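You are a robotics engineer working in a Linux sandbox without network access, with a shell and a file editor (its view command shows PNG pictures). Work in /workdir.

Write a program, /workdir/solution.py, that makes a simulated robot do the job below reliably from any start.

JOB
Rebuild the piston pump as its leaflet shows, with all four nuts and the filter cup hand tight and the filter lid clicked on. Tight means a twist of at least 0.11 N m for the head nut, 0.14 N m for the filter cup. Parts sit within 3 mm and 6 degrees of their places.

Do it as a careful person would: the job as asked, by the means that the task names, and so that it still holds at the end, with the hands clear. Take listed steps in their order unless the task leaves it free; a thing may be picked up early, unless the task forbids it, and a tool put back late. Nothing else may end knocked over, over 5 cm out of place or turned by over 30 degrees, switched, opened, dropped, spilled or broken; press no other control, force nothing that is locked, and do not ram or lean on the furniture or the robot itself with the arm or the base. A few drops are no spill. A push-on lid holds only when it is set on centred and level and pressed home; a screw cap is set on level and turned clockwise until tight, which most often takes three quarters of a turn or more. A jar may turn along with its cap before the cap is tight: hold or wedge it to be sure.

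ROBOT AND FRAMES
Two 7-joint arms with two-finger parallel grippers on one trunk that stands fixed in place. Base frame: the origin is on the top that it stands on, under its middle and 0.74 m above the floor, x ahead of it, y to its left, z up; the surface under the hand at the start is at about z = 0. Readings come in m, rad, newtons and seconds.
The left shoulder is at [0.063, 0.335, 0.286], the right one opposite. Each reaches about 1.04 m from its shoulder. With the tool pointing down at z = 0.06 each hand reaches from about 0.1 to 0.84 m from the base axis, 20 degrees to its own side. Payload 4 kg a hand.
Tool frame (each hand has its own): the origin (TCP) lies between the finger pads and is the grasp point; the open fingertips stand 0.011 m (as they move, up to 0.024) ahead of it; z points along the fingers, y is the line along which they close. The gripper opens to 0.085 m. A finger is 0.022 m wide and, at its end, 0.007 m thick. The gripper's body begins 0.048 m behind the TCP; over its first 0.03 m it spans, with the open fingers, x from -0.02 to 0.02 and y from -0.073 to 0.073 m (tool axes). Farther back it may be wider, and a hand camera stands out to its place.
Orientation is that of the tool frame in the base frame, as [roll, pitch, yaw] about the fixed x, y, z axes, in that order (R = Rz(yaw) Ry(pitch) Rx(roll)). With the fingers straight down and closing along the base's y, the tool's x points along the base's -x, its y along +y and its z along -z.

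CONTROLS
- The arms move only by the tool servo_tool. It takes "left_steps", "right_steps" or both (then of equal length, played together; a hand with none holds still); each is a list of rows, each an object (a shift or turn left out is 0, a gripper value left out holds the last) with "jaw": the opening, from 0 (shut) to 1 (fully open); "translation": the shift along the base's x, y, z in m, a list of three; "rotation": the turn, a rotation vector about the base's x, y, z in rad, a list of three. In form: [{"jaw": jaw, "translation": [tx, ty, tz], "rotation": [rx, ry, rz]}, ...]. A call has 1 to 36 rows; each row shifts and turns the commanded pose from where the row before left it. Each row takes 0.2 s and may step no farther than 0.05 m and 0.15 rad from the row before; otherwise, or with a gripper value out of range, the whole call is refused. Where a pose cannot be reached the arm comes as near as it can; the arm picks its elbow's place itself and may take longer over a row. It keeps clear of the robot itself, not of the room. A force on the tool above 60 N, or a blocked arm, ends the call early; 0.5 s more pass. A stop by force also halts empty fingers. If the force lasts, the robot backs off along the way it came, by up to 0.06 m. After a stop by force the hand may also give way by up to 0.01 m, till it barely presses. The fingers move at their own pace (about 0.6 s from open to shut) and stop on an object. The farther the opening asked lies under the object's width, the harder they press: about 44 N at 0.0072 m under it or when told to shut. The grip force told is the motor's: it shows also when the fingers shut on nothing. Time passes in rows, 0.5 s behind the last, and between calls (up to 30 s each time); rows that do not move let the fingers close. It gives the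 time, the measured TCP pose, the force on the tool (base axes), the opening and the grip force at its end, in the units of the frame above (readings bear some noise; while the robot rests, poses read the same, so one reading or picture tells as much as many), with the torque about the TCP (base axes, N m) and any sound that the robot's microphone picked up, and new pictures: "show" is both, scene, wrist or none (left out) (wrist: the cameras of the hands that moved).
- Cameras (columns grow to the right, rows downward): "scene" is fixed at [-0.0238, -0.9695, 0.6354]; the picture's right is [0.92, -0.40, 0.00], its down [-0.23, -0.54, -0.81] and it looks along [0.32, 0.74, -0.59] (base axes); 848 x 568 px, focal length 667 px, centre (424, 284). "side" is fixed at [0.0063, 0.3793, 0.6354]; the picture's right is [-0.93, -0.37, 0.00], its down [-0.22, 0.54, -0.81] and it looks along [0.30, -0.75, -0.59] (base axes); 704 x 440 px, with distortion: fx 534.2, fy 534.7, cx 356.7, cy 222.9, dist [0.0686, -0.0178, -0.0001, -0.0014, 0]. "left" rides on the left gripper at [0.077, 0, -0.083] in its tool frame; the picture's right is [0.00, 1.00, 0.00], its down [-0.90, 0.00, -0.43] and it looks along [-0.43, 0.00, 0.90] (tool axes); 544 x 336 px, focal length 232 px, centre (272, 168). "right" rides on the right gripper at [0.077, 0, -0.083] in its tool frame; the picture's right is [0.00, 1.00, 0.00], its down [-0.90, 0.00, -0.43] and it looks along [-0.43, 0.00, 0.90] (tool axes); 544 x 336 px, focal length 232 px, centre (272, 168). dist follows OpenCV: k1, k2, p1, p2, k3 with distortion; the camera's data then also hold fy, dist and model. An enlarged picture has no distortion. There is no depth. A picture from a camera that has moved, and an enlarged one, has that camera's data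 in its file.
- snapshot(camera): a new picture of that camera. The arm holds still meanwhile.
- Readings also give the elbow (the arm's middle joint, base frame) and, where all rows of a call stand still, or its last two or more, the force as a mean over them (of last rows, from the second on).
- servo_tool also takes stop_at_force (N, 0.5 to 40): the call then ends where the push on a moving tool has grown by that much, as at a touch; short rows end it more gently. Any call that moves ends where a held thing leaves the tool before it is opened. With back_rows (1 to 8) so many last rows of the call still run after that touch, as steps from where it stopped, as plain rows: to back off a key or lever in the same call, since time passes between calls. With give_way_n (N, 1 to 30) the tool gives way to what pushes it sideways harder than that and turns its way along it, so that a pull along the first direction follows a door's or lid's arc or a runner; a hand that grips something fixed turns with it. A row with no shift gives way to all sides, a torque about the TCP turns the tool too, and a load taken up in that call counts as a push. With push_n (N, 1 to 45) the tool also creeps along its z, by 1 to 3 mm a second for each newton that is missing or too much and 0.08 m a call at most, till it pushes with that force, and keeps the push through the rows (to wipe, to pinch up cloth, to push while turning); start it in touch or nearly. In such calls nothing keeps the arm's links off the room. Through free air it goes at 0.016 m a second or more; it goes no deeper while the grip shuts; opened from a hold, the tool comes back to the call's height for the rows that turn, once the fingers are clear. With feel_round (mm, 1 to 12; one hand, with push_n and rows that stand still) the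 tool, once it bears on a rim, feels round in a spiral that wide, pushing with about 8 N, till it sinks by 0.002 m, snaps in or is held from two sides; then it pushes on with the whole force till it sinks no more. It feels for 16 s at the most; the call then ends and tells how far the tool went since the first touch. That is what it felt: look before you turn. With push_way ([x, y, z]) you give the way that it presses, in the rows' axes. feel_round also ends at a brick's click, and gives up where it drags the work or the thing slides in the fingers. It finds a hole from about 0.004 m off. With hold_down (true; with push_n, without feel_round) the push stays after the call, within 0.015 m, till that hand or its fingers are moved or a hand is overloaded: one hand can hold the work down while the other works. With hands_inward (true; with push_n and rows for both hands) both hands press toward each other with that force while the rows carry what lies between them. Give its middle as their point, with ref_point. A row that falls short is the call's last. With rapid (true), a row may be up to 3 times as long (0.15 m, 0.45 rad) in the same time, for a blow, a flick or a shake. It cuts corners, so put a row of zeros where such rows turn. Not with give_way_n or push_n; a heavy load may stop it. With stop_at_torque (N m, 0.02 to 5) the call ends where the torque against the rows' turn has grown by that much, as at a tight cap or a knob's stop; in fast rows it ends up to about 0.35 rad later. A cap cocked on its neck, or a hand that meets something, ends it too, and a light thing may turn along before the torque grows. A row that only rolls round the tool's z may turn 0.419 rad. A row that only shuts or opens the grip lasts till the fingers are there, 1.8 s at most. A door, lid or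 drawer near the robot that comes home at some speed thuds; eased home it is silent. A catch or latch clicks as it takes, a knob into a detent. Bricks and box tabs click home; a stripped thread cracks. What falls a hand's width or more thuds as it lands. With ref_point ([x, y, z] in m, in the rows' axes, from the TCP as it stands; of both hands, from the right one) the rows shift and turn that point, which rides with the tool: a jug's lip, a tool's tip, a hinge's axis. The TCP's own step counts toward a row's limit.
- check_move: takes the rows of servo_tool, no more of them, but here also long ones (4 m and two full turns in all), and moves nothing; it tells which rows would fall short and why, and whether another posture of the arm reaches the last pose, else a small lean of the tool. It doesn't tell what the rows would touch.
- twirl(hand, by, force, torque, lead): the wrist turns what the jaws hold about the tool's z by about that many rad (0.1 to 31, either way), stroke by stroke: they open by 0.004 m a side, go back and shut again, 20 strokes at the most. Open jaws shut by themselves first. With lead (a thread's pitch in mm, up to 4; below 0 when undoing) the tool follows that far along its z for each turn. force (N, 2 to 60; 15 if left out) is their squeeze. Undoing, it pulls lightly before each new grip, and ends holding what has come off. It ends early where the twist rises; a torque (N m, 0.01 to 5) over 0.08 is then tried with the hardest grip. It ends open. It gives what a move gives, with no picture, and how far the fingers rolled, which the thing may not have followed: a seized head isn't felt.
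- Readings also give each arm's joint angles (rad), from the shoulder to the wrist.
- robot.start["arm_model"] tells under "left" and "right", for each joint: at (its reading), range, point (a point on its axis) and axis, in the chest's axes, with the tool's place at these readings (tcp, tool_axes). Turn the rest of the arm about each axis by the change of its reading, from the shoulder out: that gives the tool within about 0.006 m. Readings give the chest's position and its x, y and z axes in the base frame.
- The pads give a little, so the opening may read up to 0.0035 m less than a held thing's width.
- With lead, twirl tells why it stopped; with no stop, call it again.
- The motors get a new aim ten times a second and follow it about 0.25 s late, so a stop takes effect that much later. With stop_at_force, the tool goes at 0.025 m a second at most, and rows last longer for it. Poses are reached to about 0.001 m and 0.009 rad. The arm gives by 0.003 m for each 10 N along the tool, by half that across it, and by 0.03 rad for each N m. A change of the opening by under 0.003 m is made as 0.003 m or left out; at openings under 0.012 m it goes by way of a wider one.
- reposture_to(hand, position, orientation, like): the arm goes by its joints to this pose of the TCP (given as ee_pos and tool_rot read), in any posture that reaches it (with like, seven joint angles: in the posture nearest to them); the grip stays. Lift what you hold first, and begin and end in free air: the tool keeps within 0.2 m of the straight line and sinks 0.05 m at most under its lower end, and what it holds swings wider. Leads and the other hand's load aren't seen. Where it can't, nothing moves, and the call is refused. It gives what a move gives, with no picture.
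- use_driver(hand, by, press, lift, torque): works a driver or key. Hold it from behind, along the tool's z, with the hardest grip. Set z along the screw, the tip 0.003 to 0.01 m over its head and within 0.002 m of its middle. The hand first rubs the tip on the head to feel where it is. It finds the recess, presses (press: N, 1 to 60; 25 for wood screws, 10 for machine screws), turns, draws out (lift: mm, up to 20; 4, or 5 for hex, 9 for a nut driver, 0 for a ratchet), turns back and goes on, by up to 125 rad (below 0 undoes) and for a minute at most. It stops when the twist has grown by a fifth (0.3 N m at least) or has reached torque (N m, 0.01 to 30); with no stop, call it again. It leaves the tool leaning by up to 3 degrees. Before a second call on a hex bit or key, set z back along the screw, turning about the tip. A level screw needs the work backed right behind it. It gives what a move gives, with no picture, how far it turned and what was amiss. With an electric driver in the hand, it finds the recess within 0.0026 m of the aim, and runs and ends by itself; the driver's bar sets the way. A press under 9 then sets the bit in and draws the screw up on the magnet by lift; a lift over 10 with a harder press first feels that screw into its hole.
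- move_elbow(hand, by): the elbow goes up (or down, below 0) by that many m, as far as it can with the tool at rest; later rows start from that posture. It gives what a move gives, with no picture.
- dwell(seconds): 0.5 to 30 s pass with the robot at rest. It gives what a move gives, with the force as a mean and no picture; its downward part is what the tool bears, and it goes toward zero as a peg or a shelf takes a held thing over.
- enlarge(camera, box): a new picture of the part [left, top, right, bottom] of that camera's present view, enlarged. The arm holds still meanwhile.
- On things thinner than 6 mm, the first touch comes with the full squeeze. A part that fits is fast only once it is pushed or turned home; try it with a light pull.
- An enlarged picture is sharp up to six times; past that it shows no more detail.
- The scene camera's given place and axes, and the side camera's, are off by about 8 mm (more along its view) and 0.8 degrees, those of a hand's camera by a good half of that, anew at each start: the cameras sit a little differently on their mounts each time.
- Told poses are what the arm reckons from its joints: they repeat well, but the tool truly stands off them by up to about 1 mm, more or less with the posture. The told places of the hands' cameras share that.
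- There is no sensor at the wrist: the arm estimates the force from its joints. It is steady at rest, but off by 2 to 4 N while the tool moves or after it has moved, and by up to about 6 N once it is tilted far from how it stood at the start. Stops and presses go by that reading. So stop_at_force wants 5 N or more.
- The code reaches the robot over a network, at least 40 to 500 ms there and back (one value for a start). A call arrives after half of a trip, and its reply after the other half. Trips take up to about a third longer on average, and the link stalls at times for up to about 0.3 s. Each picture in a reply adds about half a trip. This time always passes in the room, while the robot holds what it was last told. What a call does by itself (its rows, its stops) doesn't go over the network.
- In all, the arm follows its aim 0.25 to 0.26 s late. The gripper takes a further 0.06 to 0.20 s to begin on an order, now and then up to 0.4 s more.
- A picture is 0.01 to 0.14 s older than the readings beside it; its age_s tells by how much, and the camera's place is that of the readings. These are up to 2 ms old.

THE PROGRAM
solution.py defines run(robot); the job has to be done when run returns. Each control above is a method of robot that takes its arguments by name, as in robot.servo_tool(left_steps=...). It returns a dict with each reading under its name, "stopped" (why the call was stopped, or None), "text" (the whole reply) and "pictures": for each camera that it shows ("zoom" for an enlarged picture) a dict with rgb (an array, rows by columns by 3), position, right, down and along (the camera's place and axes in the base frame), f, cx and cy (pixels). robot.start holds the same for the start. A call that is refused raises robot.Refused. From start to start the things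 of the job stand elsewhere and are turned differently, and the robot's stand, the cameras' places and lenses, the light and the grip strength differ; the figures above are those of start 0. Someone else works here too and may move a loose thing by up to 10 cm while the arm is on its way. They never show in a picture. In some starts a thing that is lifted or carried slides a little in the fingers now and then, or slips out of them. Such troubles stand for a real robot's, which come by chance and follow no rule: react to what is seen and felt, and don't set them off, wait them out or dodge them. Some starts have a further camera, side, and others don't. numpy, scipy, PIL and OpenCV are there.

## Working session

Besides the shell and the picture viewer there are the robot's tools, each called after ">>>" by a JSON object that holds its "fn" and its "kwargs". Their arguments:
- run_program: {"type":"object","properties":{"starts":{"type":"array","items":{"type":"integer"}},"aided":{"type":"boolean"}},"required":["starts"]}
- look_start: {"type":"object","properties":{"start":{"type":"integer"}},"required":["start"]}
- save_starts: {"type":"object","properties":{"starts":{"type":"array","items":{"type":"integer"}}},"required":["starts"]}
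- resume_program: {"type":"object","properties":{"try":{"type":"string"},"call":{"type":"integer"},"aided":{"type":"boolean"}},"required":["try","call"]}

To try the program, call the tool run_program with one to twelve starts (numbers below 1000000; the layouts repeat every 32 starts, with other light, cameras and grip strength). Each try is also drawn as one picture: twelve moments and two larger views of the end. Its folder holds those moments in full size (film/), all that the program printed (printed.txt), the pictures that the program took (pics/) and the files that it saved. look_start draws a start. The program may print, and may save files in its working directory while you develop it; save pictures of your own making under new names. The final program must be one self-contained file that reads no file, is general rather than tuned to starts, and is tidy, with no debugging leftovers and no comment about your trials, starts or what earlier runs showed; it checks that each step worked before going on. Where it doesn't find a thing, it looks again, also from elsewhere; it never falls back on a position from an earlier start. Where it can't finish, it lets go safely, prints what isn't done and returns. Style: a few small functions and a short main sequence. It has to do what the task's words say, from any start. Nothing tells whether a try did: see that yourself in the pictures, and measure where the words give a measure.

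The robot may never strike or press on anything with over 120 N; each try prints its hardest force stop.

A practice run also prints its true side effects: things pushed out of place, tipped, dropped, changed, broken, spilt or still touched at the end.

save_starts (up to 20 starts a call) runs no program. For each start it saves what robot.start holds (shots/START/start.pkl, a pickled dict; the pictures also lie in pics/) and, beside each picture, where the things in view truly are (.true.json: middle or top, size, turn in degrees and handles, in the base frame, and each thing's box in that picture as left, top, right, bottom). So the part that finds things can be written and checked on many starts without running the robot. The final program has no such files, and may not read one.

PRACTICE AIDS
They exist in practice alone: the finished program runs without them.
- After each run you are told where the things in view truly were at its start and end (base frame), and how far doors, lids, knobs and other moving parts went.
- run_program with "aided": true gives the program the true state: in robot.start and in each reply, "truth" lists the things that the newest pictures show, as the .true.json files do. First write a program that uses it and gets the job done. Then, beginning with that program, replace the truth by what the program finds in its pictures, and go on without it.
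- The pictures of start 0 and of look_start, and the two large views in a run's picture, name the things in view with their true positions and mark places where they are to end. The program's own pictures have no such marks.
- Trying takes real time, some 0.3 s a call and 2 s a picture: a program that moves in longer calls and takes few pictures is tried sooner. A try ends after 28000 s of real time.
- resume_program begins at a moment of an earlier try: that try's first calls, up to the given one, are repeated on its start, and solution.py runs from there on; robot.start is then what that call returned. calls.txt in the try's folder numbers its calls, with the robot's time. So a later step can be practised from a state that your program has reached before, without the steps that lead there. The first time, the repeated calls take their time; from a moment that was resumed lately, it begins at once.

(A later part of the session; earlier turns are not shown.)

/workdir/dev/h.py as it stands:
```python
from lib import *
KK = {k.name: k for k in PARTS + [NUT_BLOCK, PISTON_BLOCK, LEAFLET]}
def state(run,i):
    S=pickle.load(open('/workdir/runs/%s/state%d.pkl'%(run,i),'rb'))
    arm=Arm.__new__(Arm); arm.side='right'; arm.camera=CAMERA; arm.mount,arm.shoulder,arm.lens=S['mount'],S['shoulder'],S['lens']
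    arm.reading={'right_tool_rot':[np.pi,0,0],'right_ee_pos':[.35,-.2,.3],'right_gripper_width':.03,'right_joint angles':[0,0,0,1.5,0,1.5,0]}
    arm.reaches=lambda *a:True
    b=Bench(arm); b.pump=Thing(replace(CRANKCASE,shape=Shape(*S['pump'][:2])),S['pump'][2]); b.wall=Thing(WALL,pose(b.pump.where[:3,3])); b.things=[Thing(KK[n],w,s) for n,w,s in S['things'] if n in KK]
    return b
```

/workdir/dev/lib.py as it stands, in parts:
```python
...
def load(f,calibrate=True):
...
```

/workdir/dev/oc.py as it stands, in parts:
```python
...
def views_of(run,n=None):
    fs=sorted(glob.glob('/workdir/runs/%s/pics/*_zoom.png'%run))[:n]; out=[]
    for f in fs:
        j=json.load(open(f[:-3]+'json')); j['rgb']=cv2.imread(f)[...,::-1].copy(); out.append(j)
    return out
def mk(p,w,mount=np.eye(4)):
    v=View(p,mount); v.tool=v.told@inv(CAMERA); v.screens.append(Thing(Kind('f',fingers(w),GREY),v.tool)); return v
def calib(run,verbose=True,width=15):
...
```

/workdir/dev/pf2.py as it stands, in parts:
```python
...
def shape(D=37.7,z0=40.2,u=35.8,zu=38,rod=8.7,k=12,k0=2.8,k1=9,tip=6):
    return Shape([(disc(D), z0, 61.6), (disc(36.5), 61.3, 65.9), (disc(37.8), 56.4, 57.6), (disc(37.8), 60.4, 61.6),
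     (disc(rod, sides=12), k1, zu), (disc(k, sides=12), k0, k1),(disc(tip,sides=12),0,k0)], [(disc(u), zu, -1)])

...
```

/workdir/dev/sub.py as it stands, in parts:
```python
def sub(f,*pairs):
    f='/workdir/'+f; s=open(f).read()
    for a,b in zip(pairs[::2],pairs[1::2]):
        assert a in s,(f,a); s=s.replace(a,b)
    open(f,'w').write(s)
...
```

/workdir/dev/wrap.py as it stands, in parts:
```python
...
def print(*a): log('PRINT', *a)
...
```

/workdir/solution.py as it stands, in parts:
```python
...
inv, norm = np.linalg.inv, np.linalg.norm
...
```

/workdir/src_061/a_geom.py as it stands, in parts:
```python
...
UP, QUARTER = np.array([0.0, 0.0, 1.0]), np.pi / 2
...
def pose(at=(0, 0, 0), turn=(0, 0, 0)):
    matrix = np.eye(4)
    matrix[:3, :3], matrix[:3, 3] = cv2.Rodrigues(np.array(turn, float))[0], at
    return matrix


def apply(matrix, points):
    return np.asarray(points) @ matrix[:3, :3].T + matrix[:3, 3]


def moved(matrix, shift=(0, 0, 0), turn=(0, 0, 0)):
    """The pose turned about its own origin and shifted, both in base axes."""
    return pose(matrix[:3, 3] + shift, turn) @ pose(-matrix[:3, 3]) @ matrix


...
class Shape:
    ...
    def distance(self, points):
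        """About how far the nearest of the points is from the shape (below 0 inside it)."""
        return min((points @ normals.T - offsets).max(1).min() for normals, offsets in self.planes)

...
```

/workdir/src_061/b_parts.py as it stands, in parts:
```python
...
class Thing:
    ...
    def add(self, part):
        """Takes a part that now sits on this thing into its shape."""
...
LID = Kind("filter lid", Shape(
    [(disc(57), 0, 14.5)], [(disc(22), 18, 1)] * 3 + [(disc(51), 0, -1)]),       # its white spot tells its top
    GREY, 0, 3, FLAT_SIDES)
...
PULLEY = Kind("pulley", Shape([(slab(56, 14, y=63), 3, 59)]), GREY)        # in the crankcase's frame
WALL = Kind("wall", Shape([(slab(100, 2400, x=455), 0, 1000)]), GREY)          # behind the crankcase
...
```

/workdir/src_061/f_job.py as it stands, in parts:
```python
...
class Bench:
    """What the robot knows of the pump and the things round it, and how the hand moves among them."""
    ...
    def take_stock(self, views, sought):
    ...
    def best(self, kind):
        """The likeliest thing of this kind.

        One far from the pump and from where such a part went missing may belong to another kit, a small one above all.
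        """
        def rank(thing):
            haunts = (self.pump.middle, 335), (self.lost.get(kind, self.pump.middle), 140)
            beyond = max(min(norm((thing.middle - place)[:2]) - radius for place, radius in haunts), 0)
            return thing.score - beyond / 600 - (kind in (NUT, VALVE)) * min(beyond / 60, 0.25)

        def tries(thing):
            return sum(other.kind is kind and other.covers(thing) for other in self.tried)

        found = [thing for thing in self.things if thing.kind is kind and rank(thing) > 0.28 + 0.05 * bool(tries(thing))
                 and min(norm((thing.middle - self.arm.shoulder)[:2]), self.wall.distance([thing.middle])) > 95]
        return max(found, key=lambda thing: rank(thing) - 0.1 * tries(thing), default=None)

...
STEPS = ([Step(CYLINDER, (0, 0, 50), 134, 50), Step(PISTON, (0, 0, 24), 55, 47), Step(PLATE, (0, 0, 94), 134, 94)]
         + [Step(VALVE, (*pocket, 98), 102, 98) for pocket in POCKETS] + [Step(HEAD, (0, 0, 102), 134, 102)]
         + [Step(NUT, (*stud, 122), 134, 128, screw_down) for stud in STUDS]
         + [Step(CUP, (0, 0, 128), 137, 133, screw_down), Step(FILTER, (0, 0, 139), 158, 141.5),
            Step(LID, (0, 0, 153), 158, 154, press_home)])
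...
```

View /tmp/m.jpg

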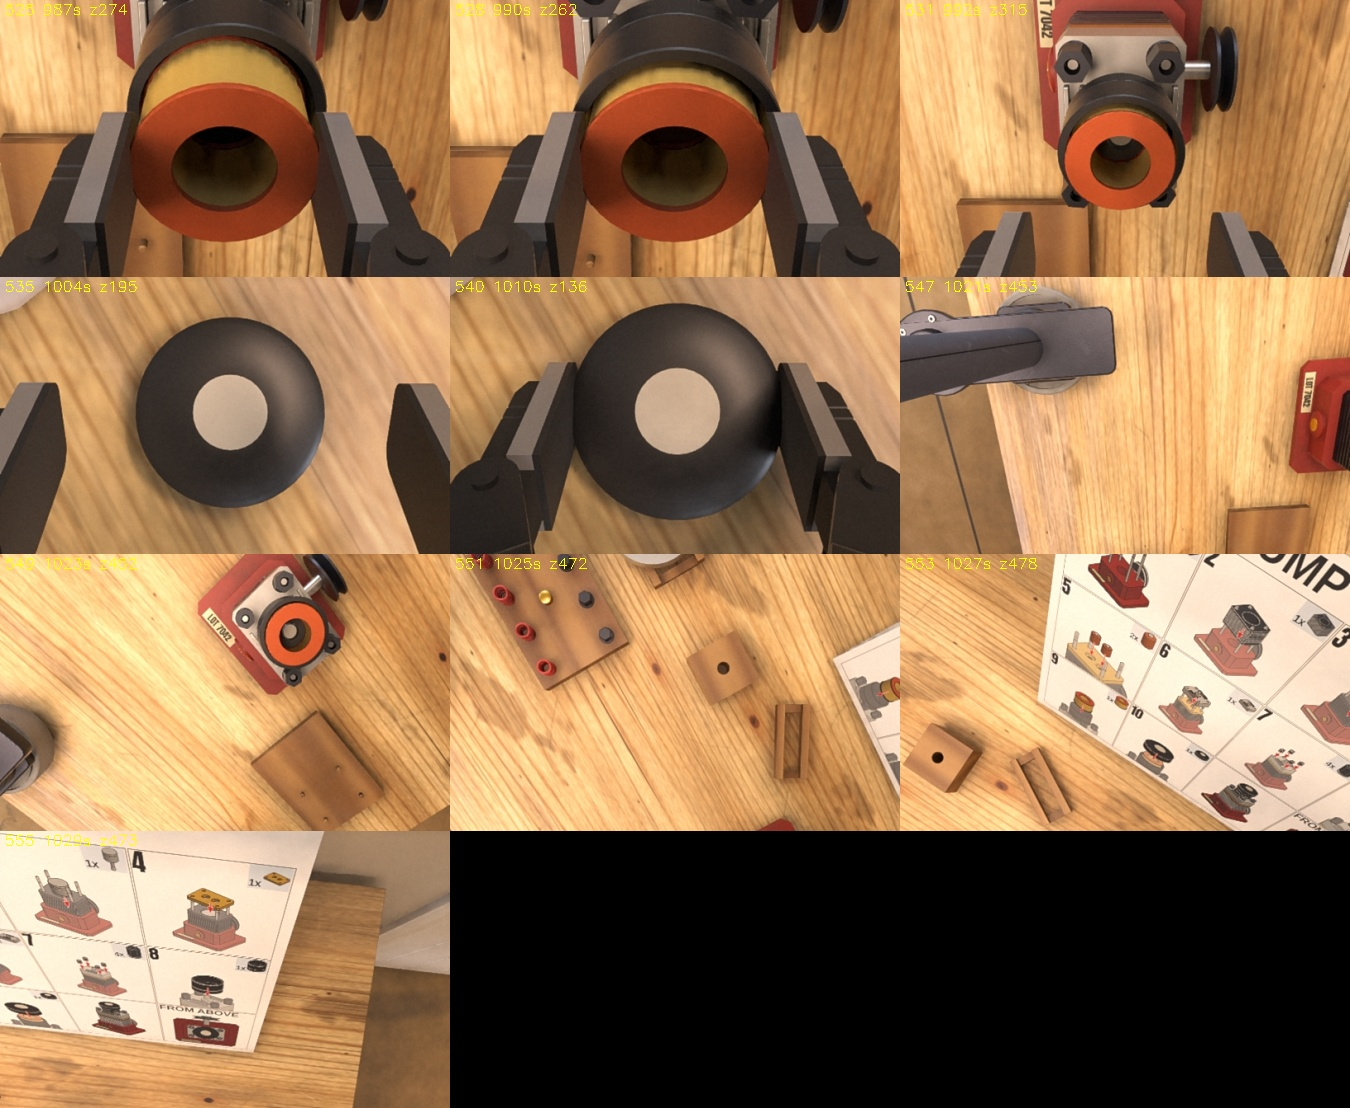

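```bash
cd /workdir && cat src/e_arm.py
```

```text
# ---------------------------------------------------------------- the arm

OPEN, WRIST, FOREARM, UPPER_ARM = 85, 309.5, 314, 421
NEAREST, FARTHEST = 250, 712     # the wrist's reach from the shoulder
CAMERA = pose((76.8, 0, -82.6), (0, -0.445, 0)) @ pose(turn=QUARTER * UP)
PICTURE = np.array([544, 336])


class Trouble(Exception):
    """A step did not work."""


def hand_pose(at, yaw, lean=0.0):
    """Fingers down, the camera on the side that yaw points to, and the fingers leant towards that side."""
    return pose(at, (0, 0, yaw)) @ pose(turn=(np.pi, 0, 0)) @ pose(turn=(0, lean, 0))


def yaw_of(tool):
    return np.arctan2(tool[0, 1], -tool[1, 1])


def lean_of(tool):
    return np.arctan2(tool[2, 0], -tool[2, 2])


def levelled(tool):
    """The pose with the line between its fingers made level."""
    return hand_pose(tool[:3, 3], yaw_of(tool), lean_of(tool))


def fingertip(width):
    """How far ahead of the TCP the fingertips stand at this opening."""
    return 24 - 13 * (max(width, 0) / OPEN) ** 2.6


def fingers(width):
    """The pads, the fingers' backs and their linkage."""
    tip = fingertip(width)
    pieces = (22.5, 0, 8, tip - 8, tip), (22.5, 0, 15, tip - 38, tip - 8), (40, 6, 31, -78, tip - 38)
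    return Shape([(slab(breadth, outer - inner + 0.5, y=side * (width + inner + outer) / 2), low, high)
                  for side in (1, -1) for breadth, inner, outer, low, high in pieces])


def pads(width):
    """The nearly shut fingers' pads and the plates behind them, true to size. Their short ends count several times."""
    layers, ends = ((0, 1.65), (1.65, 6.75)), (-12.5, 22)
    solids = [(slab(21.2, b - a, x=-0.4, y=side * (width + a + b) / 2), *ends) for side in (1, -1) for a, b in layers]
    marks = [([(10.2, side * (width / 2 + y)) for y in (0, 6.75)], z, -1) for side in (1, -1) for z in ends]
    return Shape(solids, marks * 2)


@functools.cache
def hand_points(width):
    """Points all over the fingers, the gripper's body, the camera and the wrist, in the tool frame."""
    palm = slab(40, width + 20), -78, fingertip(width) - 48
    body = Shape([palm, (slab(46, 50, x=80), -112, -66), (slab(60, 30, x=50), -150, -112)]
                 + [(disc(96, sides=10), z - 50, z) for z in range(-110, -300, -50)])
    grids = [itertools.product(*(np.linspace(low, high, 2 + int((high - low) / (4 if high - low < 35 else 12)))
                                 for low, high in zip(box.min(0), box.max(0)))) for box in fingers(width).corners]
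    return np.r_[list(itertools.chain(*grids)), body.edges[:, :3]]


class Arm:
    def __init__(self, robot, side):
        self.robot, self.side, self.reading = robot, side, robot.start
        joints = np.array(robot.start["arm_model"][side]["point"]) + robot.start["chest position"]
        self.shoulder = np.r_[joints[0, :2], joints[1, 2]] * 1000
        self.lens = {key: robot.start["pictures"][side][key] for key in ("f", "cx", "cy")}
        self.camera, self.mount = CAMERA, np.eye(4)      # the camera's told place on the hand, and how it is off that
        self.heard = ""

    def call(self, control, **arguments):
        self.reading = getattr(self.robot, control)(**arguments)
        self.heard += self.reading["text"].partition("heard:")[2].partition("\n")[0]
        return self.reading

    @property
    def tool(self):
        turn = Rotation.from_euler("xyz", self.reading[self.side + "_tool_rot"]).as_rotvec()
        return pose(np.array(self.reading[self.side + "_ee_pos"]) * 1000, turn)

    @property
    def joints(self):
        return self.reading[self.side + "_joint angles"]

    @property
    def width(self):
        return self.reading[self.side + "_gripper_width"] * 1000

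    @property
    def fell_short(self):
        return "out of reach" in self.reading["text"]

    def holds(self, width, within=3.5):
        return abs(self.width - width) < within and self.reading[self.side + "_grasp_force"] > 6

    def rows(self, path):
        return [{"translation": ((b - a)[:3, 3] / 1000).tolist(), "rotation": turn_between(a, b).tolist()}
                for a, b in zip([self.tool] + path, path)]

    def play(self, rows, opening=None, **options):
        """Runs the rows. Tells whether they ran to their end."""
        if opening is not None:
            rows[0]["jaw"] = float(np.clip(opening / OPEN, 0, 1))
        return not any(self.call("servo_tool", **{self.side + "_steps": rows[k:k + 36]}, **options)["stopped"]
                       or self.fell_short for k in range(0, len(rows), 36))

    def shift(self, by, turn=(0, 0, 0), step=30, swing=0.12, **options):
        count = int(max(norm(by) / step, norm(turn) / swing)) + 1
        shifts = np.diff(np.linspace(0, by, count + 1).round(1), axis=0) / 1000       # rows resolve 0.1 mm
        return self.play([{"translation": shift.tolist(), "rotation": (np.array(turn) / count).tolist()}
                          for shift in shifts], **options)

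    def glide(self, goal, start=None, **options):
        start = self.tool if start is None else start
        return self.shift((goal - start)[:3, 3], turn_between(start, goal), **options)

    def grip(self, opening):
        self.play([{}, {}], opening)

    def polar(self, tool):
        """The wrist's distance and bearing from the shoulder, the TCP's height, the hand's roll and its lean."""
        out = apply(levelled(tool), (0, 0, -WRIST)) - self.shoulder
        return np.array([norm(out[:2]), bearing(out), tool[2, 3], wrap(yaw_of(tool) - bearing(out)), lean_of(tool)])

    def station(self):
        """The present pose in polar form, with the roll counted as the last joint stands."""
        here, joint = self.polar(self.tool), self.joints[6] + self.joints[4] * (self.joints[5] < 0)
        here[3] = joint + wrap(here[3] - joint)
        return here

    def from_polar(self, radius, way, height, roll, lean):
        tool = hand_pose((0, 0, height), way + roll, lean)
        tool[:2, 3] = (self.shoulder + radius * heading(way) + WRIST * tool[:3, 2])[:2]
        return tool

    def raised(self, station, height):
        """The station at this height or above, drawn in as far as the arm's reach needs."""
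        height = max(height, station[2])
        rise = height + WRIST * np.cos(station[4]) - self.shoulder[2]
        return np.r_[min(station[0], np.sqrt(FARTHEST ** 2 - rise ** 2)), station[1], height, station[3:]]

    def arc(self, stations):
        """Poses a row apart through these polar stations. Such a path swings round the arm's own base."""
        path = []
        for a, b in zip(stations, stations[1:]):
            radius, way, height, _, lean = np.abs(b - a)
            turn, lever = abs((b - a)[[1, 3]].sum()), WRIST * np.abs(np.sin((a[4], b[4]))).max()
            length = norm((radius, way * max(a[0], b[0]), height)) + WRIST * lean + lever * turn
            count = int(np.ceil(max(length / 46, (turn + lean) / 0.14) - 0.02))
            path += [self.from_polar(*(a + (b - a) * (k + 1) / count)) for k in range(count)]
        return path

    def swing(self, *stations, **options):
        """Moves through the stations and tells whether it arrived. Where the arm falls short, it backs out a little."""
        if abs(self.tool[2, 1]) > 0.02:
            self.glide(levelled(self.tool))
        path = [self.tool] + self.arc([self.station(), *map(np.array, stations)])
        arrived = self.play(self.rows(path[1:]) or [{}], **options)
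        if self.fell_short:
            reached = np.argmin([norm(tool - self.tool) for tool in path])
            self.glide(path[max(reached - 4, 0)])
        return arrived

    def relax(self):
        """Where the joints have strayed towards their ends, rises and takes the plain posture, elbow on top."""
        flipped = abs(self.joints[4]) > 2
        strayed = flipped or abs(self.joints[2]) > 1.1
        if strayed:
            self.swing(self.raised(self.station(), 360 if flipped else 230))
            _, way, _, roll, _ = self.polar(self.tool)
            with contextlib.suppress(self.robot.Refused):
                self.call("reposture_to", hand=self.side, position=self.reading[self.side + "_ee_pos"],
                          orientation=self.reading[self.side + "_tool_rot"], like=[way, 0.1, 0, 1.5, 0, 1.6, roll])
        return strayed

    def strain(self, tool):
        """How awkward the pose is for the arm; infinite where it is out of reach."""
        out = apply(levelled(tool), (0, 0, -WRIST)) - self.shoulder
        span, (radius, way, _, roll, lean) = norm(out), self.polar(tool)
        margin = min(span - NEAREST, FARTHEST - span, 100 * (2.85 - abs(roll)), 300 * (2.1 - abs(way)))
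        if margin < 0:
            return np.inf
        bend = np.arccos((span ** 2 + FOREARM ** 2 - UPPER_ARM ** 2) / (2 * span * FOREARM))
        pitch = np.arctan2(radius, out[2]) + bend
        forearm = (np.sin(pitch) * heading(way) + np.cos(pitch) * UP) @ tool[:3, :3]
        if np.arccos(forearm[2]) > 1.8 + tool[2, 3] / 1000:        # a wrist bent farther could not rise from there
            return np.inf
        return max(20 - margin, 0) / 4 + abs(roll) / 4 + 30 * abs(lean) + 20 * max(abs(bearing(forearm)) - 2.6, 0)

    def reaches(self, *stations):
        path = self.arc([self.station(), *stations])
        rows = self.rows(path[::-1 - len(path) // 30][::-1]) or [{}]
        return "would fall short" not in self.robot.check_move(**{self.side + "_steps": rows})["text"]

    def picture(self, box):
        """Enlarges this box of the hand camera's view, at most six times."""
        half = np.clip((np.array(box[2:]) - box[:2]) / 2, PICTURE / 12, PICTURE / 2)
        middle = np.clip((np.array(box[2:]) + box[:2]) / 2, half, PICTURE - half)
        box = np.r_[middle - half, middle + half].round().astype(int).tolist()
        view = View(self.robot.enlarge(camera=self.side, box=box)["pictures"]["zoom"], self.mount)
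        view.tool, view.reading = view.told @ inv(self.camera), self.tool
        view.screens.append(Thing(Kind("fingers", fingers(self.width), GREY), view.tool))
        return view

    def close_up(self, points, margin):
        points = apply(inv(self.tool @ self.camera @ self.mount), points)
        scale = self.lens["f"] / np.maximum(points[:, 2:], 20)
        pixels = points[:, :2] * scale + (self.lens["cx"], self.lens["cy"])
        return self.picture(np.r_[(pixels - margin * scale).min(0), (pixels + margin * scale).max(0)])
```

```bash
cd /workdir && cat src/d_find.py && grep -n "PULLEY\|^LID\|^CRANK\|^POLE\|BULKY\|^PARTS" src/*.py && sed -n '/^class Thing/,$p' src/b_parts.py && cat dev/o18.py dev/oc.py
```

```text
# ---------------------------------------------------------------- finding things

CELL, CORNER, CELLS = 2, np.array([-120, -860]), (420, 620)
LEVELS = (0, 11.5)      # a part stands on the bench or on one of the blocks


def paint_map(views, paint, height):
    """A plan of the bench that tells how much of this paint the views show at this height."""
    bench = np.median(np.log([view.rgb[::8, ::8] + 10 for view in views]), (0, 1, 2))
    plane = np.array([[CELL, 0, CORNER[0]], [0, CELL, CORNER[1]], [0, 0, height], [0, 0, 1]])
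    total = 0
    for view in views:
        tint = np.log(cv2.GaussianBlur(view.rgb, None, 0.7) + 10) - bench
        likeness = np.clip((tint @ np.transpose(paint)).min(2), 0, 1)
        clear = np.ones(likeness.shape, np.float32)
        for corners in (apply(screen.where, solid) for screen in view.screens for solid in screen.kind.shape.corners):
            if apply(inv(view.camera), corners)[:, 2].min() > 5:
                cv2.fillConvexPoly(clear, cv2.convexHull(view.project(corners).astype(np.int32)), 0)
        lens = np.c_[view.focal * np.eye(3, 2), np.r_[view.centre, 1]]
        total += cv2.warpPerspective(np.dstack([likeness * clear, clear]).astype(np.float32),
                                     lens @ inv(view.camera)[:3] @ plane, CELLS,
                                     flags=cv2.INTER_LINEAR | cv2.WARP_INVERSE_MAP)
    return total[..., 0] / np.maximum(total[..., 1], 1)


def spots(views, kind, count, yaws, tilt=UPRIGHT):
    """The places (x, y, yaw, strength) where a patch of the kind's paint has the outline of its main body."""
    half = int(norm(kind.shape.solids[0][0], axis=1).max() / CELL) + 8
    top = Thing(kind, kind.resting((0, 0, 0), 0, tilt)).body[:, 2].max()
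    plan = paint_map(views, kind.paint, 0.7 * top if tilt == LYING else top)
    responses = []
    for yaw in yaws:
        corners = apply(pose(turn=yaw * UP), kind.shape.corners[0])[::2, :2] / CELL + half
        inside = cv2.fillConvexPoly(np.zeros((2 * half + 1,) * 2), (corners * 16).astype(np.int32), 1, shift=4)
        gap = ndimage.distance_transform_edt(1 - inside)
        ring = (gap > 1.5) & (gap < 6)
        responses.append(cv2.filter2D(plan, -1, inside / inside.sum() - ring / ring.sum(), borderType=0))
    best, turn = np.max(responses, 0), np.argmax(responses, 0)
    rows, columns = np.nonzero((best == ndimage.maximum_filter(best, half)) & (best > 0.12))
    found = np.c_[np.c_[columns, rows] * CELL + CORNER, yaws[turn[rows, columns]], best[rows, columns]]
    return found[np.argsort(-found[:, 3])[:count]]


def best_views(views, thing):
    """The views that show most of the thing, the nearest first."""
    shares = np.array([view.shows(thing.corners).mean() for view in views])
    views = [view for view, share in zip(views, shares) if share >= max(0.9 * shares.max(), 0.4)]
    return sorted(views, key=lambda view: -view.scale(thing.middle))


def line_on(view, kind, where, reach, lying):
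    """Slides and turns the resting thing until its edges lie on the picture's."""
    fine = np.arange(-4, 5) * 1.5 / kind.shape.radius
    for turns in (np.arange(30) * np.pi / 15, fine) if lying else [fine if kind.period else [0]]:
        middle = apply(where, kind.shape.middle)
        where = search(view, kind.shape, [pose(middle, turn * UP) @ pose(-middle) @ where for turn in turns], reach)
    return where


def identify(views, kind, at, yaw, reach, tilts):
    """The thing of this kind near the place that agrees best with the views, on whichever level and side it lies."""
    found = [Thing(kind, kind.resting(np.r_[at[:2], 0], yaw, tilts[0]), 0.0)]
    views = best_views(views, found[0])
    for level, tilt in itertools.product(LEVELS if kind in PARTS else [0], tilts):
        tricky = kind is PISTON and tilt == LYING        # it mirrors what is round it, and its two grooves look alike
        for view in views[:3 if tricky else 1]:
            where = line_on(view, kind, kind.resting(np.r_[at[:2], level], yaw, tilt), reach, tilt == LYING)
            for slide in (0, -4, 4) if tricky else [0]:
                fitted, score = refine(views, kind.shape, where @ pose(slide * UP), FLAT)
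                found.append(Thing(kind, fitted, score * (1 - 0.028 * tilt)))
    return max(found, key=lambda thing: thing.score)


def tumbled(views, near, reach):
    """Like identify, for a thing near this one that may lean or lie any way up, on the bench or high on the pump."""
    def evidence(thing):
        edges = sum(len(view.edges(shape, thing.where)[0]) for view in views)
        rests = 0.9 * level - 5 < thing.foot < level + 55
        return (thing.score - 0.3) * edges ** 0.5 * (1 - 0.03 * thing.tilt) * rests

    kind, shape, views, guesses = near.kind, near.kind.shape, best_views(views, near), [[near.where]]
    level = near.foot * (near.foot > 40)
    if not views:
        return Thing(kind, near.where, 0.0)
    for tilt in np.linspace(0, np.pi, 9):
        for spin in np.linspace(0, kind.period, max(round(2.5 * kind.period * np.sin(tilt)), 1), endpoint=False):
            guesses.append([kind.resting((*near.middle[:2], level), k * np.pi / 12, tilt, spin) for k in range(24)])
    found = [Thing(kind, *refine(views[:3], shape, search(view, shape, turned, reach), FREE, (14, 10, 7, 5)))
             for turned in guesses for view in views[:2]]
    found = [Thing(kind, *refine(views, shape, thing.where, FREE)) for thing in sorted(found, key=evidence)[-8:]]
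    return max(found, key=evidence)


def find(views, kinds):
    """The things of these kinds that the views may show, the likeliest first. The best of each kind rule out others."""
    found, kept, sure = [], [], []
    sides = [(kind, tilt) for kind in dict.fromkeys(kinds) for tilt in kind.tilts]
    for kind, tilt in [(kind, tilt) for kind, tilt in sides if tilt != UPSIDE_DOWN or kind is PISTON]:
        yaws = np.arange(0, kind.period, 0.1) if kind.period > 1.1 else np.zeros(1)
        for x, y, yaw, strength in spots(views, kind, 10 + 3 * kinds.count(kind), yaws, tilt):
            found.append(identify(views, kind, (x, y), yaw, 12, [tilt]))
            found[-1].score *= min(1, 0.5 + strength) * (0.87 if tilt else 1)
    for thing in sorted(found, key=lambda thing: -thing.score):
        alike = [other for other in kept if other.kind is thing.kind]
        if thing.score > 0.25 and not any(other.covers(thing) for other in sure + alike):
            kept.append(thing)
            sure += [thing] if len(alike) < kinds.count(thing.kind) else []
    return kept


def find_tumbled(views, kind, pump, known):
    """Fits the kind, any way up, to the pump's top and to patches of its paint that known things don't account for."""
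    patches = spots(views, kind, 20, np.arange(0, 3.1, 0.2))
    places = [Thing(kind, kind.resting((x, y, 0), yaw)) for x, y, yaw, _ in patches]
    places = [place for place in places if kind in BULKY and not any(other.covers(place) for other in known)]
    found = [tumbled(views, place, 22) for place in places[:6]]
    deck = max(top for outline, _, top in pump.kind.shape.solids if np.ptp(outline[:, 0]) > 40)
    for level in {deck, pump.kind.shape.top if kind in BULKY else deck}:
        thing = tumbled(views, Thing(kind, kind.resting((*pump.middle[:2], level), pump.yaw)), 32)
        found += [thing] if thing.score > 0.45 and pump.distance([thing.middle]) > 3 else []
    return [replace(thing, score=0.85 * thing.score) for thing in found]


def find_leaflet(views, pump):
    """The leaflet stands on a wedge behind the pump and faces the robot; it is found by its lower edge."""
    found = spots(views, LEAFLET, 9, np.arange(-0.3, 0.31, 0.03))
    found = found[(found[:, 3] > 0.2) & (found[:, 0] > pump[0, 3])]
    found = sorted(found, key=lambda spot: norm(spot[:2] - pump[:2, 3]))
    return [Thing(LEAFLET, pose((x, y, 0), yaw * UP)) for x, y, yaw, _ in found[:1]]


src/b_parts.py:87:CRANKCASE = Kind("crankcase", Shape(
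src/b_parts.py:113:LID = Kind("filter lid", Shape(
src/b_parts.py:116:PARTS = [CYLINDER, PISTON, PLATE, VALVE, VALVE, HEAD, NUT, NUT, NUT, NUT, CUP, FILTER, LID]
src/b_parts.py:117:BULKY = [CYLINDER, PLATE, HEAD, CUP, FILTER, LID]
src/b_parts.py:125:PULLEY = Kind("pulley", Shape([(slab(56, 14, y=63), 3, 59)]), GREY)        # in the crankcase's frame
src/b_parts.py:127:POLE = Thing(Kind("camera pole", Shape(
src/d_find.py:115:    places = [place for place in places if kind in BULKY and not any(other.covers(place) for other in known)]
src/d_find.py:118:    for level in {deck, pump.kind.shape.top if kind in BULKY else deck}:
src/f_job.py:95:            wheel = PULLEY.shape.middle + [(x, 0, z) for x in (-16, 0, 16) for z in (5, 20)]
src/f_job.py:118:        return self.things + self.fixed + [self.pump, Thing(PULLEY, self.pump.where), self.wall]
src/f_job.py:296:    if kind in BULKY and (seen.score < 0.62 or thing.tilt > 0.1):
class Thing:
    kind: Kind
    where: np.ndarray
    score: float = 1.0

    @property
    def middle(self):
        return apply(self.where, self.kind.shape.middle)

    @property
    def corners(self):
        return apply(self.where, np.vstack(self.kind.shape.corners))

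    @property
    def body(self):
        """The corners of its main body."""
        return apply(self.where, self.kind.shape.corners[0])

    @property
    def yaw(self):
        return bearing(self.where[:, 0])

    @property
    def foot(self):
        return self.corners[:, 2].min()

    @property
    def tilt(self):
        return np.arccos(np.clip(self.where[2, 2], -1, 1))

    def width(self, tool):
        """How wide its main body is between the fingers of a hand in this pose."""
        return np.ptp(self.body @ tool[:3, 1])

    def distance(self, points):
        return self.kind.shape.distance(apply(inv(self.where), points))

    def covers(self, other):
        """Whether the two stand in one place."""
        return self.distance([(*other.middle[:2], z) for z in (5, 15, other.middle[2])]) < 3

    def add(self, part):
        """Takes a part that now sits on this thing into its shape."""
        on = inv(self.where) @ part.where
        own, new = self.kind.shape, part.kind.shape
        turn, at, rise = on[:2, :2].T, on[:2, 3], on[2, 3]
        solids = [(outline @ turn + at, bottom + rise, top + rise) for outline, bottom, top in new.solids]
        marks = [(outline @ turn + at, height + rise, facing) for outline, height, facing in new.marks]
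        self.kind = replace(self.kind, shape=Shape(own.solids + solids, own.marks + marks))


STUDS = [(30, 19), (-30, -19), (30, -19), (-30, 19)]
POCKETS = [(11.5, 0), (-11.5, 0)]
DECK = slab(78, 56, 4)


def stud_holes(*heights):
    return [(disc(7.1, *stud, 16), z, 1 if z else -1) for stud in STUDS for z in heights]


CRANKCASE = Kind("crankcase", Shape(
    [(slab(132, 108, 8), 0, 12), (slab(96, 76, 10), 12, 50)] + [(disc(5.7, *stud, 10), 50, 133.3) for stud in STUDS],
    [(disc(30), 50, 1)]), RED, np.pi)
CYLINDER = Kind("finned cylinder", Shape(
    [(DECK, 0, 44)], stud_holes(0, 44) + [(disc(39), 44, 1), (disc(39), 0, -1)]), GREY, np.pi, 24)
PISTON = Kind("piston", Shape(
    [(disc(37.7), 40, 61.6), (disc(36.5), 61.3, 65.9), (disc(37.8), 56.4, 57.6), (disc(37.8), 60.4, 61.6),
     (disc(9, sides=12), 8, 38.5), (disc(12.6, sides=12), 3.4, 8), (disc(6.3, sides=12), 0, 3.4)],
    [(disc(35.3), 38.5, -1)]), GREY, 0, 50, ANY_SIDE)
CROWN = Shape([(disc(36.9), 65.6, 65.8)])       # all that shows of the piston in its bore
PLATE = Kind("valve plate", Shape(
    [(DECK, 0, 8)], stud_holes(0, 8) + [(disc(16.2, *at, 20), 8, 1) for at in POCKETS]), BRASS, np.pi, 1.5, FLAT_SIDES)
VALVE = Kind("disc valve", Shape(
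    [(disc(15), 0.9, 14.2), (disc(12.6), 0, 0.9), (disc(6.1, sides=12), 15, 16.6)], [(disc(13.2), 15, 1)]),
    COPPER, 0, 6, ANY_SIDE)
HEAD = Kind("cylinder head", Shape(
    [(DECK, 0, 20), (disc(20, sides=16), 20, 26), (disc(11.5, sides=12), 26, 34.5)],
    stud_holes(0, 20)), GREY, np.pi, 4)
NUT = Kind("head nut", Shape(
    [(disc(14.8, sides=6), 1.7, 16), (disc(15, sides=18), 0.2, 1.7)],
    [(disc(6.6, sides=16), 16, 1), (disc(6.6, sides=16), 0.2, -1)]), GREY, np.pi / 3, 6, ANY_SIDE)
CUP = Kind("filter cup", Shape(
    [(disc(50), 0, 30)], [(disc(44), 30, 1), (disc(12, sides=16), 0, -1)]), GREY, 0, 12, ANY_SIDE)
FILTER = Kind("pleated filter", Shape(
    [(disc(42), 23.9, 25.7), (disc(42), 0.3, 2.1), (disc(40.2), 2.1, 23.9)],
    [(disc(22.9), 25.7, 1), (disc(22.9), 0.3, -1)]), COPPER, 0, 17, (UPRIGHT, LYING))
LID = Kind("filter lid", Shape(
    [(disc(57), 0, 14.5)], [(disc(22), 18, 1)] * 3 + [(disc(51), 0, -1)]),       # its white spot tells its top
    GREY, 0, 3, FLAT_SIDES)
PARTS = [CYLINDER, PISTON, PLATE, VALVE, VALVE, HEAD, NUT, NUT, NUT, NUT, CUP, FILTER, LID]
BULKY = [CYLINDER, PLATE, HEAD, CUP, FILTER, LID]

NUT_BLOCK = Kind("nut block", Shape([(slab(150, 104), 0, 11)]), BROWN, np.pi)
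PISTON_BLOCK = Kind("piston block", Shape([(slab(60, 60), 0, 31)], [(disc(14, sides=16), 31, 1)]), BROWN, QUARTER)
PLATE_REST = Kind("plate rest", Shape([(slab(90, 39), 0, 11.5)]), BROWN, np.pi)
LEAFLET = Kind("leaflet", Shape(
    [(slab(24, 420, x=12), 0, 16)]
    + [(slab(193 - x, 420, x=(193 + x) / 2), 0, 1.37 * (x + 12)) for x in range(12, 190, 24)]), GREY, 2 * np.pi)
PULLEY = Kind("pulley", Shape([(slab(56, 14, y=63), 3, 59)]), GREY)        # in the crankcase's frame
WALL = Kind("wall", Shape([(slab(100, 2400, x=455), 0, 1000)]), GREY)          # behind the crankcase
POLE = Thing(Kind("camera pole", Shape(
    [(disc(104), 0, 95), (slab(150, 64), 60, 115), (slab(100, 56, x=-30), 115, 280)]), GREY), np.eye(4))


from oc import *
from h import state
run='051_start1018'
def setup():
    if os.path.exists('/tmp/c18.pkl'): mount,where=pickle.load(open('/tmp/c18.pkl','rb'))
    else: C=calib(run); mount,where=C['mount'],C['where']; pickle.dump((mount,where),open('/tmp/c18.pkl','wb'))
    b=state('053_start1018',1); b.arm.mount=mount; b.wanted=PARTS[1:]
    P=views_of(run); E=[int(l.split()[0]) for l in open('/workdir/runs/%s/calls.txt'%run) if 'enlarge' in l]
    return b,dict(zip(E,P)),mount
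if __name__=='__main__':
  b,P,mount=setup(); out={}
  for lo,hi in [tuple(map(int,a.split('-'))) for a in sys.argv[1:]]:
    V=[mk(P[e],85,mount) for e in P if lo<=e<=hi]; b.take_stock(V,PISTON)
    print(lo,hi,len(V),*['%.2f@%.0f,%.0f,%.0f(%.1f)'%(t.score,*t.middle,t.tilt) for t in b.things if t.kind is PISTON],flush=True)
    pickle.dump([(t.kind.name,t.where,t.score) for t in b.things],open('/tmp/t18_%d.pkl'%lo,'wb'))
from lib import *
def views_of(run,n=None):
    fs=sorted(glob.glob('/workdir/runs/%s/pics/*_zoom.png'%run))[:n]; out=[]
    for f in fs:
        j=json.load(open(f[:-3]+'json')); j['rgb']=cv2.imread(f)[...,::-1].copy(); out.append(j)
    return out
def mk(p,w,mount=np.eye(4)):
    v=View(p,mount); v.tool=v.told@inv(CAMERA); v.screens.append(Thing(Kind('f',fingers(w),GREY),v.tool)); return v
def calib(run,verbose=True,width=15):
    P=views_of(run,15); V=[mk(p,85) for p in P[:14]]; own=mk(P[14],width); own.screens=[]
    found=[t for v in V[:11] for t in find([v],[CRANKCASE]) if t.score>0.35]; pw=max(found,key=lambda t:t.score).where
    shape,front=pads(width),(10,0,12)
    hand,score=fit_near(own,shape,own.tool)
    VV=[v for v in V if v.shows(pw[None,:3,3])[0]]
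    told,seen=apply(inv(CAMERA),front),apply(inv(own.camera)@hand,front)
    mount,where=fit_mount(VV,CRANKCASE.shape,pw,told,seen)
    q=apply(inv(mount),told)
    if verbose: print(run,'fingers %.2f'%score,'mount',mount[:3,3],turn_between(np.eye(4),mount)*1e3,'res',seen/seen[2]*q[2]-q,'%.1f'%(seen[2]-q[2]),'pump',where[:3,3],['%.2f'%edge_equations(v,CRANKCASE.shape,where,2)[3] for v in VV],flush=True)
    return dict(V=V,VV=VV,own=own,hand=hand,mount=mount,where=where,pw=pw,told=told,seen=seen)
if __name__=='__main__':
    for r in sys.argv[1:]: calib(r)
```

```bash
cd /workdir/dev && cat lib.py h.py | head -40; sed -n '/def distance/,/^$/p' ../src/b_parts.py | head -20; ls ../runs/059_start1029/*.pkl | head -20
```

```text
import sys,glob,pickle,time
sys.path.insert(0,'/workdir/dev')
from mont import mont
for f in sorted(glob.glob('/workdir/src/[a-z]_*.py')): exec(compile(open(f).read(),f,'exec'))
np.set_printoptions(suppress=True,precision=2,linewidth=200)
RUNS=sorted(glob.glob('/workdir/runs/022_*/shots.pkl'))+sorted(glob.glob('/workdir/runs/*/survey.pkl'))
def load(f,calibrate=True):
    D=pickle.load(open(f,'rb')); S=D['shots']; T={}
    for s in S:
        for t in s.get('truth',[]):
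            if 'centre' in t: T[(t['name'],round(t['centre'][0],2),round(t['centre'][1],2))]=t
    T=list(T.values()); V=[View(s,np.eye(4)) for s in S]
    t=[t for t in T if t['name']=='pump crankcase'][0]
    pump=pose((t['centre'][0]*1e3-8,t['centre'][1]*1e3,0),(0,0,-np.pi/2))
    if not calibrate: return V,T,pump
    mount,p,sc=fit_mount([v for v in V if v.shows(pump[None,:3,3])[0]],CRANKCASE.shape,pump)
    for v in V: v.camera=v.told@mount
    return V,T,p,mount,sc,pump
def true_pose(t): return pose(np.r_[t['centre'][:2],t['foot_top_z'][0]]*1e3,(0,0,np.radians(t['yaw'])))
KINDS={k.name:k for k in PARTS}
import json,os
def pics(run):
    out=[]
    for f in sorted(glob.glob('/workdir/runs/%s/pics/*_zoom.png'%run)):
        j=json.load(open(f[:-3]+'json')); j['rgb']=cv2.imread(f)[...,::-1].copy(); j['name']=f; out.append(j)
    return out
import re
def fits(run,stepname,whos):
    """(view, pose) of the first fit after each move"""
    P=pics(run); E=[int(l.split()[0]) for l in open('/workdir/runs/%s/calls.txt'%run) if 'enlarge' in l]; assert len(E)==len(P),(len(E),len(P))
    out=[];step='';n=0;w=85;k=0;lastwho=None
    for l in open('/workdir/runs/%s/log.txt'%run):
        if l.startswith('STEP'): step=' '.join(l.split()[2:-4])
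        if l.startswith(' mount'):
            a=[float(x) for x in re.findall(r'-?\d+\.?\d*',l)[:6]]; mount=pose(a[:3],np.array(a[3:])*1e-3)
        m=re.match(r'  #(\d+) .* w ([\d.]+) ',l)
        if m: n=int(m[1]); w=float(m[2]); k=-1; lastwho=None
        m=re.match(r' fit \d+ (\w+) \[(.*?)\] yaw (\S+) tilt \[(.*?)\] score ([\d.]+)',l)
        if not m: continue
        new=m[1]!=lastwho; k+= new and m[1]!='seen_on_pump'; lastwho=m[1]
    def distance(self, points):
        return self.kind.shape.distance(apply(inv(self.where), points))

../runs/059_start1029/state0.pkl
../runs/059_start1029/state1.pkl
../runs/059_start1029/state10.pkl
../runs/059_start1029/state11.pkl
../runs/059_start1029/state12.pkl
../runs/059_start1029/state2.pkl
../runs/059_start1029/state3.pkl
../runs/059_start1029/state4.pkl
../runs/059_start1029/state5.pkl
../runs/059_start1029/state6.pkl
../runs/059_start1029/state7.pkl
../runs/059_start1029/state8.pkl
../runs/059_start1029/state9.pkl
../runs/059_start1029/survey1.pkl
```

```bash
cd /workdir/dev && cat > o45.py <<'E'
from oc import *
run='062_start1045'
if os.path.exists('/tmp/c45.pkl'): mount,where=pickle.load(open('/tmp/c45.pkl','rb'))
else: C=calib(run); mount,where=C['mount'],C['where']; pickle.dump((mount,where),open('/tmp/c45.pkl','wb'))
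class A: shoulder=np.array([63,-335,286.])
b=Bench(A()); 
for w in (where,moved(where,turn=np.pi*UP)):
    if apply(w,PULLEY.shape.middle)[0]>w[0,3]: b.pump.where=w
b.wall=Thing(WALL,pose(where[:3,3]))
for s in STEPS[:-1]: b.pump.add(Thing(s.kind,b.pump.where@pose(s.seat)))
b.wanted=[LID]
P=views_of(run); E=[int(l.split()[0]) for l in open('/workdir/runs/%s/calls.txt'%run) if 'enlarge' in l]; P=dict(zip(E,P))
pul=Thing(PULLEY,b.pump.where); print('pulley',pul.middle)
for lo,hi in [tuple(map(int,a.split('-'))) for a in sys.argv[1:]]:
    V=[mk(P[e],85,mount) for e in P if lo<=e<=hi]; b.take_stock(V,LID)
    print(lo,hi,len(V),*['%.2f@%.0f,%.0f,%.0f(%.1f) d%.0f;'%(t.score,*t.middle,t.tilt,pul.distance([t.middle])) for t in b.things if t.kind is LID],flush=True)
E
timeout 500 python o45.py 547-589 604-644
```

```text
062_start1045 fingers 0.78 mount [-1.4   1.43 -2.54] [-3.4   1.03 -4.06] res [0. 0. 0.] 1.4 pump [ 331.5  -105.55    0.  ] ['0.70', '0.68', '0.63', '0.62', '0.67', '0.69']
pulley [ 394.5  -105.56   31.  ]
547 589 17 0.40@99,-311,24(1.6) d288; 0.08@624,-716,3(1.7) d583; 0.09@61,-308,15(2.6) d327; 0.15@708,-580,15(2.6) d446; 0.34@391,-105,47(1.3) d-4; 0.48@671,166,27(1.8) d269;
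604 644 17 0.36@101,-312,24(1.6) d287; 0.61@594,-754,25(1.8) d620; 0.32@443,345,32(1.2) d422; 0.36@367,339,26(1.6) d416; 0.28@20,-290,30(1.9) d367; 0.33@442,317,26(1.6) d394;
```

```bash
cd /workdir && python - <<'E'
import sys; sys.path.insert(0,'dev')
from sub import sub
sub('src/f_job.py',
'''        found = [thing for thing in self.things if thing.kind is kind and rank(thing) > 0.28 + 0.05 * bool(tries(thing))
                 and min(norm((thing.middle - self.arm.shoulder)[:2]), self.wall.distance([thing.middle])) > 95]
''','''        def loose(thing):
            room = min(norm((thing.middle - self.arm.shoulder)[:2]), self.wall.distance([thing.middle]))
            return room > 95 and Thing(PULLEY, self.pump.where).distance([thing.middle]) > 0

        found = [thing for thing in self.things
                 if thing.kind is kind and loose(thing) and rank(thing) > 0.28 + 0.05 * bool(tries(thing))]
''')
E
cd dev && echo "    t=b.best.__func__; b.things=[t for t in b.things if t.middle[0]>300 and abs(t.middle[1]+105)<100]; print('best near the pump:',b.best(LID))" >> o45.py && timeout 300 python o45.py 547-589 && cd .. && python build.py final && python -c "import solution" && awk 'length>120' solution.py | wc -l && diff final_061.py solution.py; cp solution.py final_063.py
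```

```text
pulley [ 394.5  -105.56   31.  ]
547 589 17 0.40@99,-311,24(1.6) d288; 0.08@624,-716,3(1.7) d583; 0.09@61,-308,15(2.6) d327; 0.15@708,-580,15(2.6) d446; 0.34@391,-105,47(1.3) d-4; 0.48@671,166,27(1.8) d269;
best near the pump: None
1443 lines
0
892,893c892,897
<         found = [thing for thing in self.things if thing.kind is kind and rank(thing) > 0.28 + 0.05 * bool(tries(thing))
<                  and min(norm((thing.middle - self.arm.shoulder)[:2]), self.wall.distance([thing.middle])) > 95]
---
>         def loose(thing):
>             room = min(norm((thing.middle - self.arm.shoulder)[:2]), self.wall.distance([thing.middle]))
>             return room > 95 and Thing(PULLEY, self.pump.where).distance([thing.middle]) > 0
> 
>         found = [thing for thing in self.things
>                  if thing.kind is kind and loose(thing) and rank(thing) > 0.28 + 0.05 * bool(tries(thing))]
```

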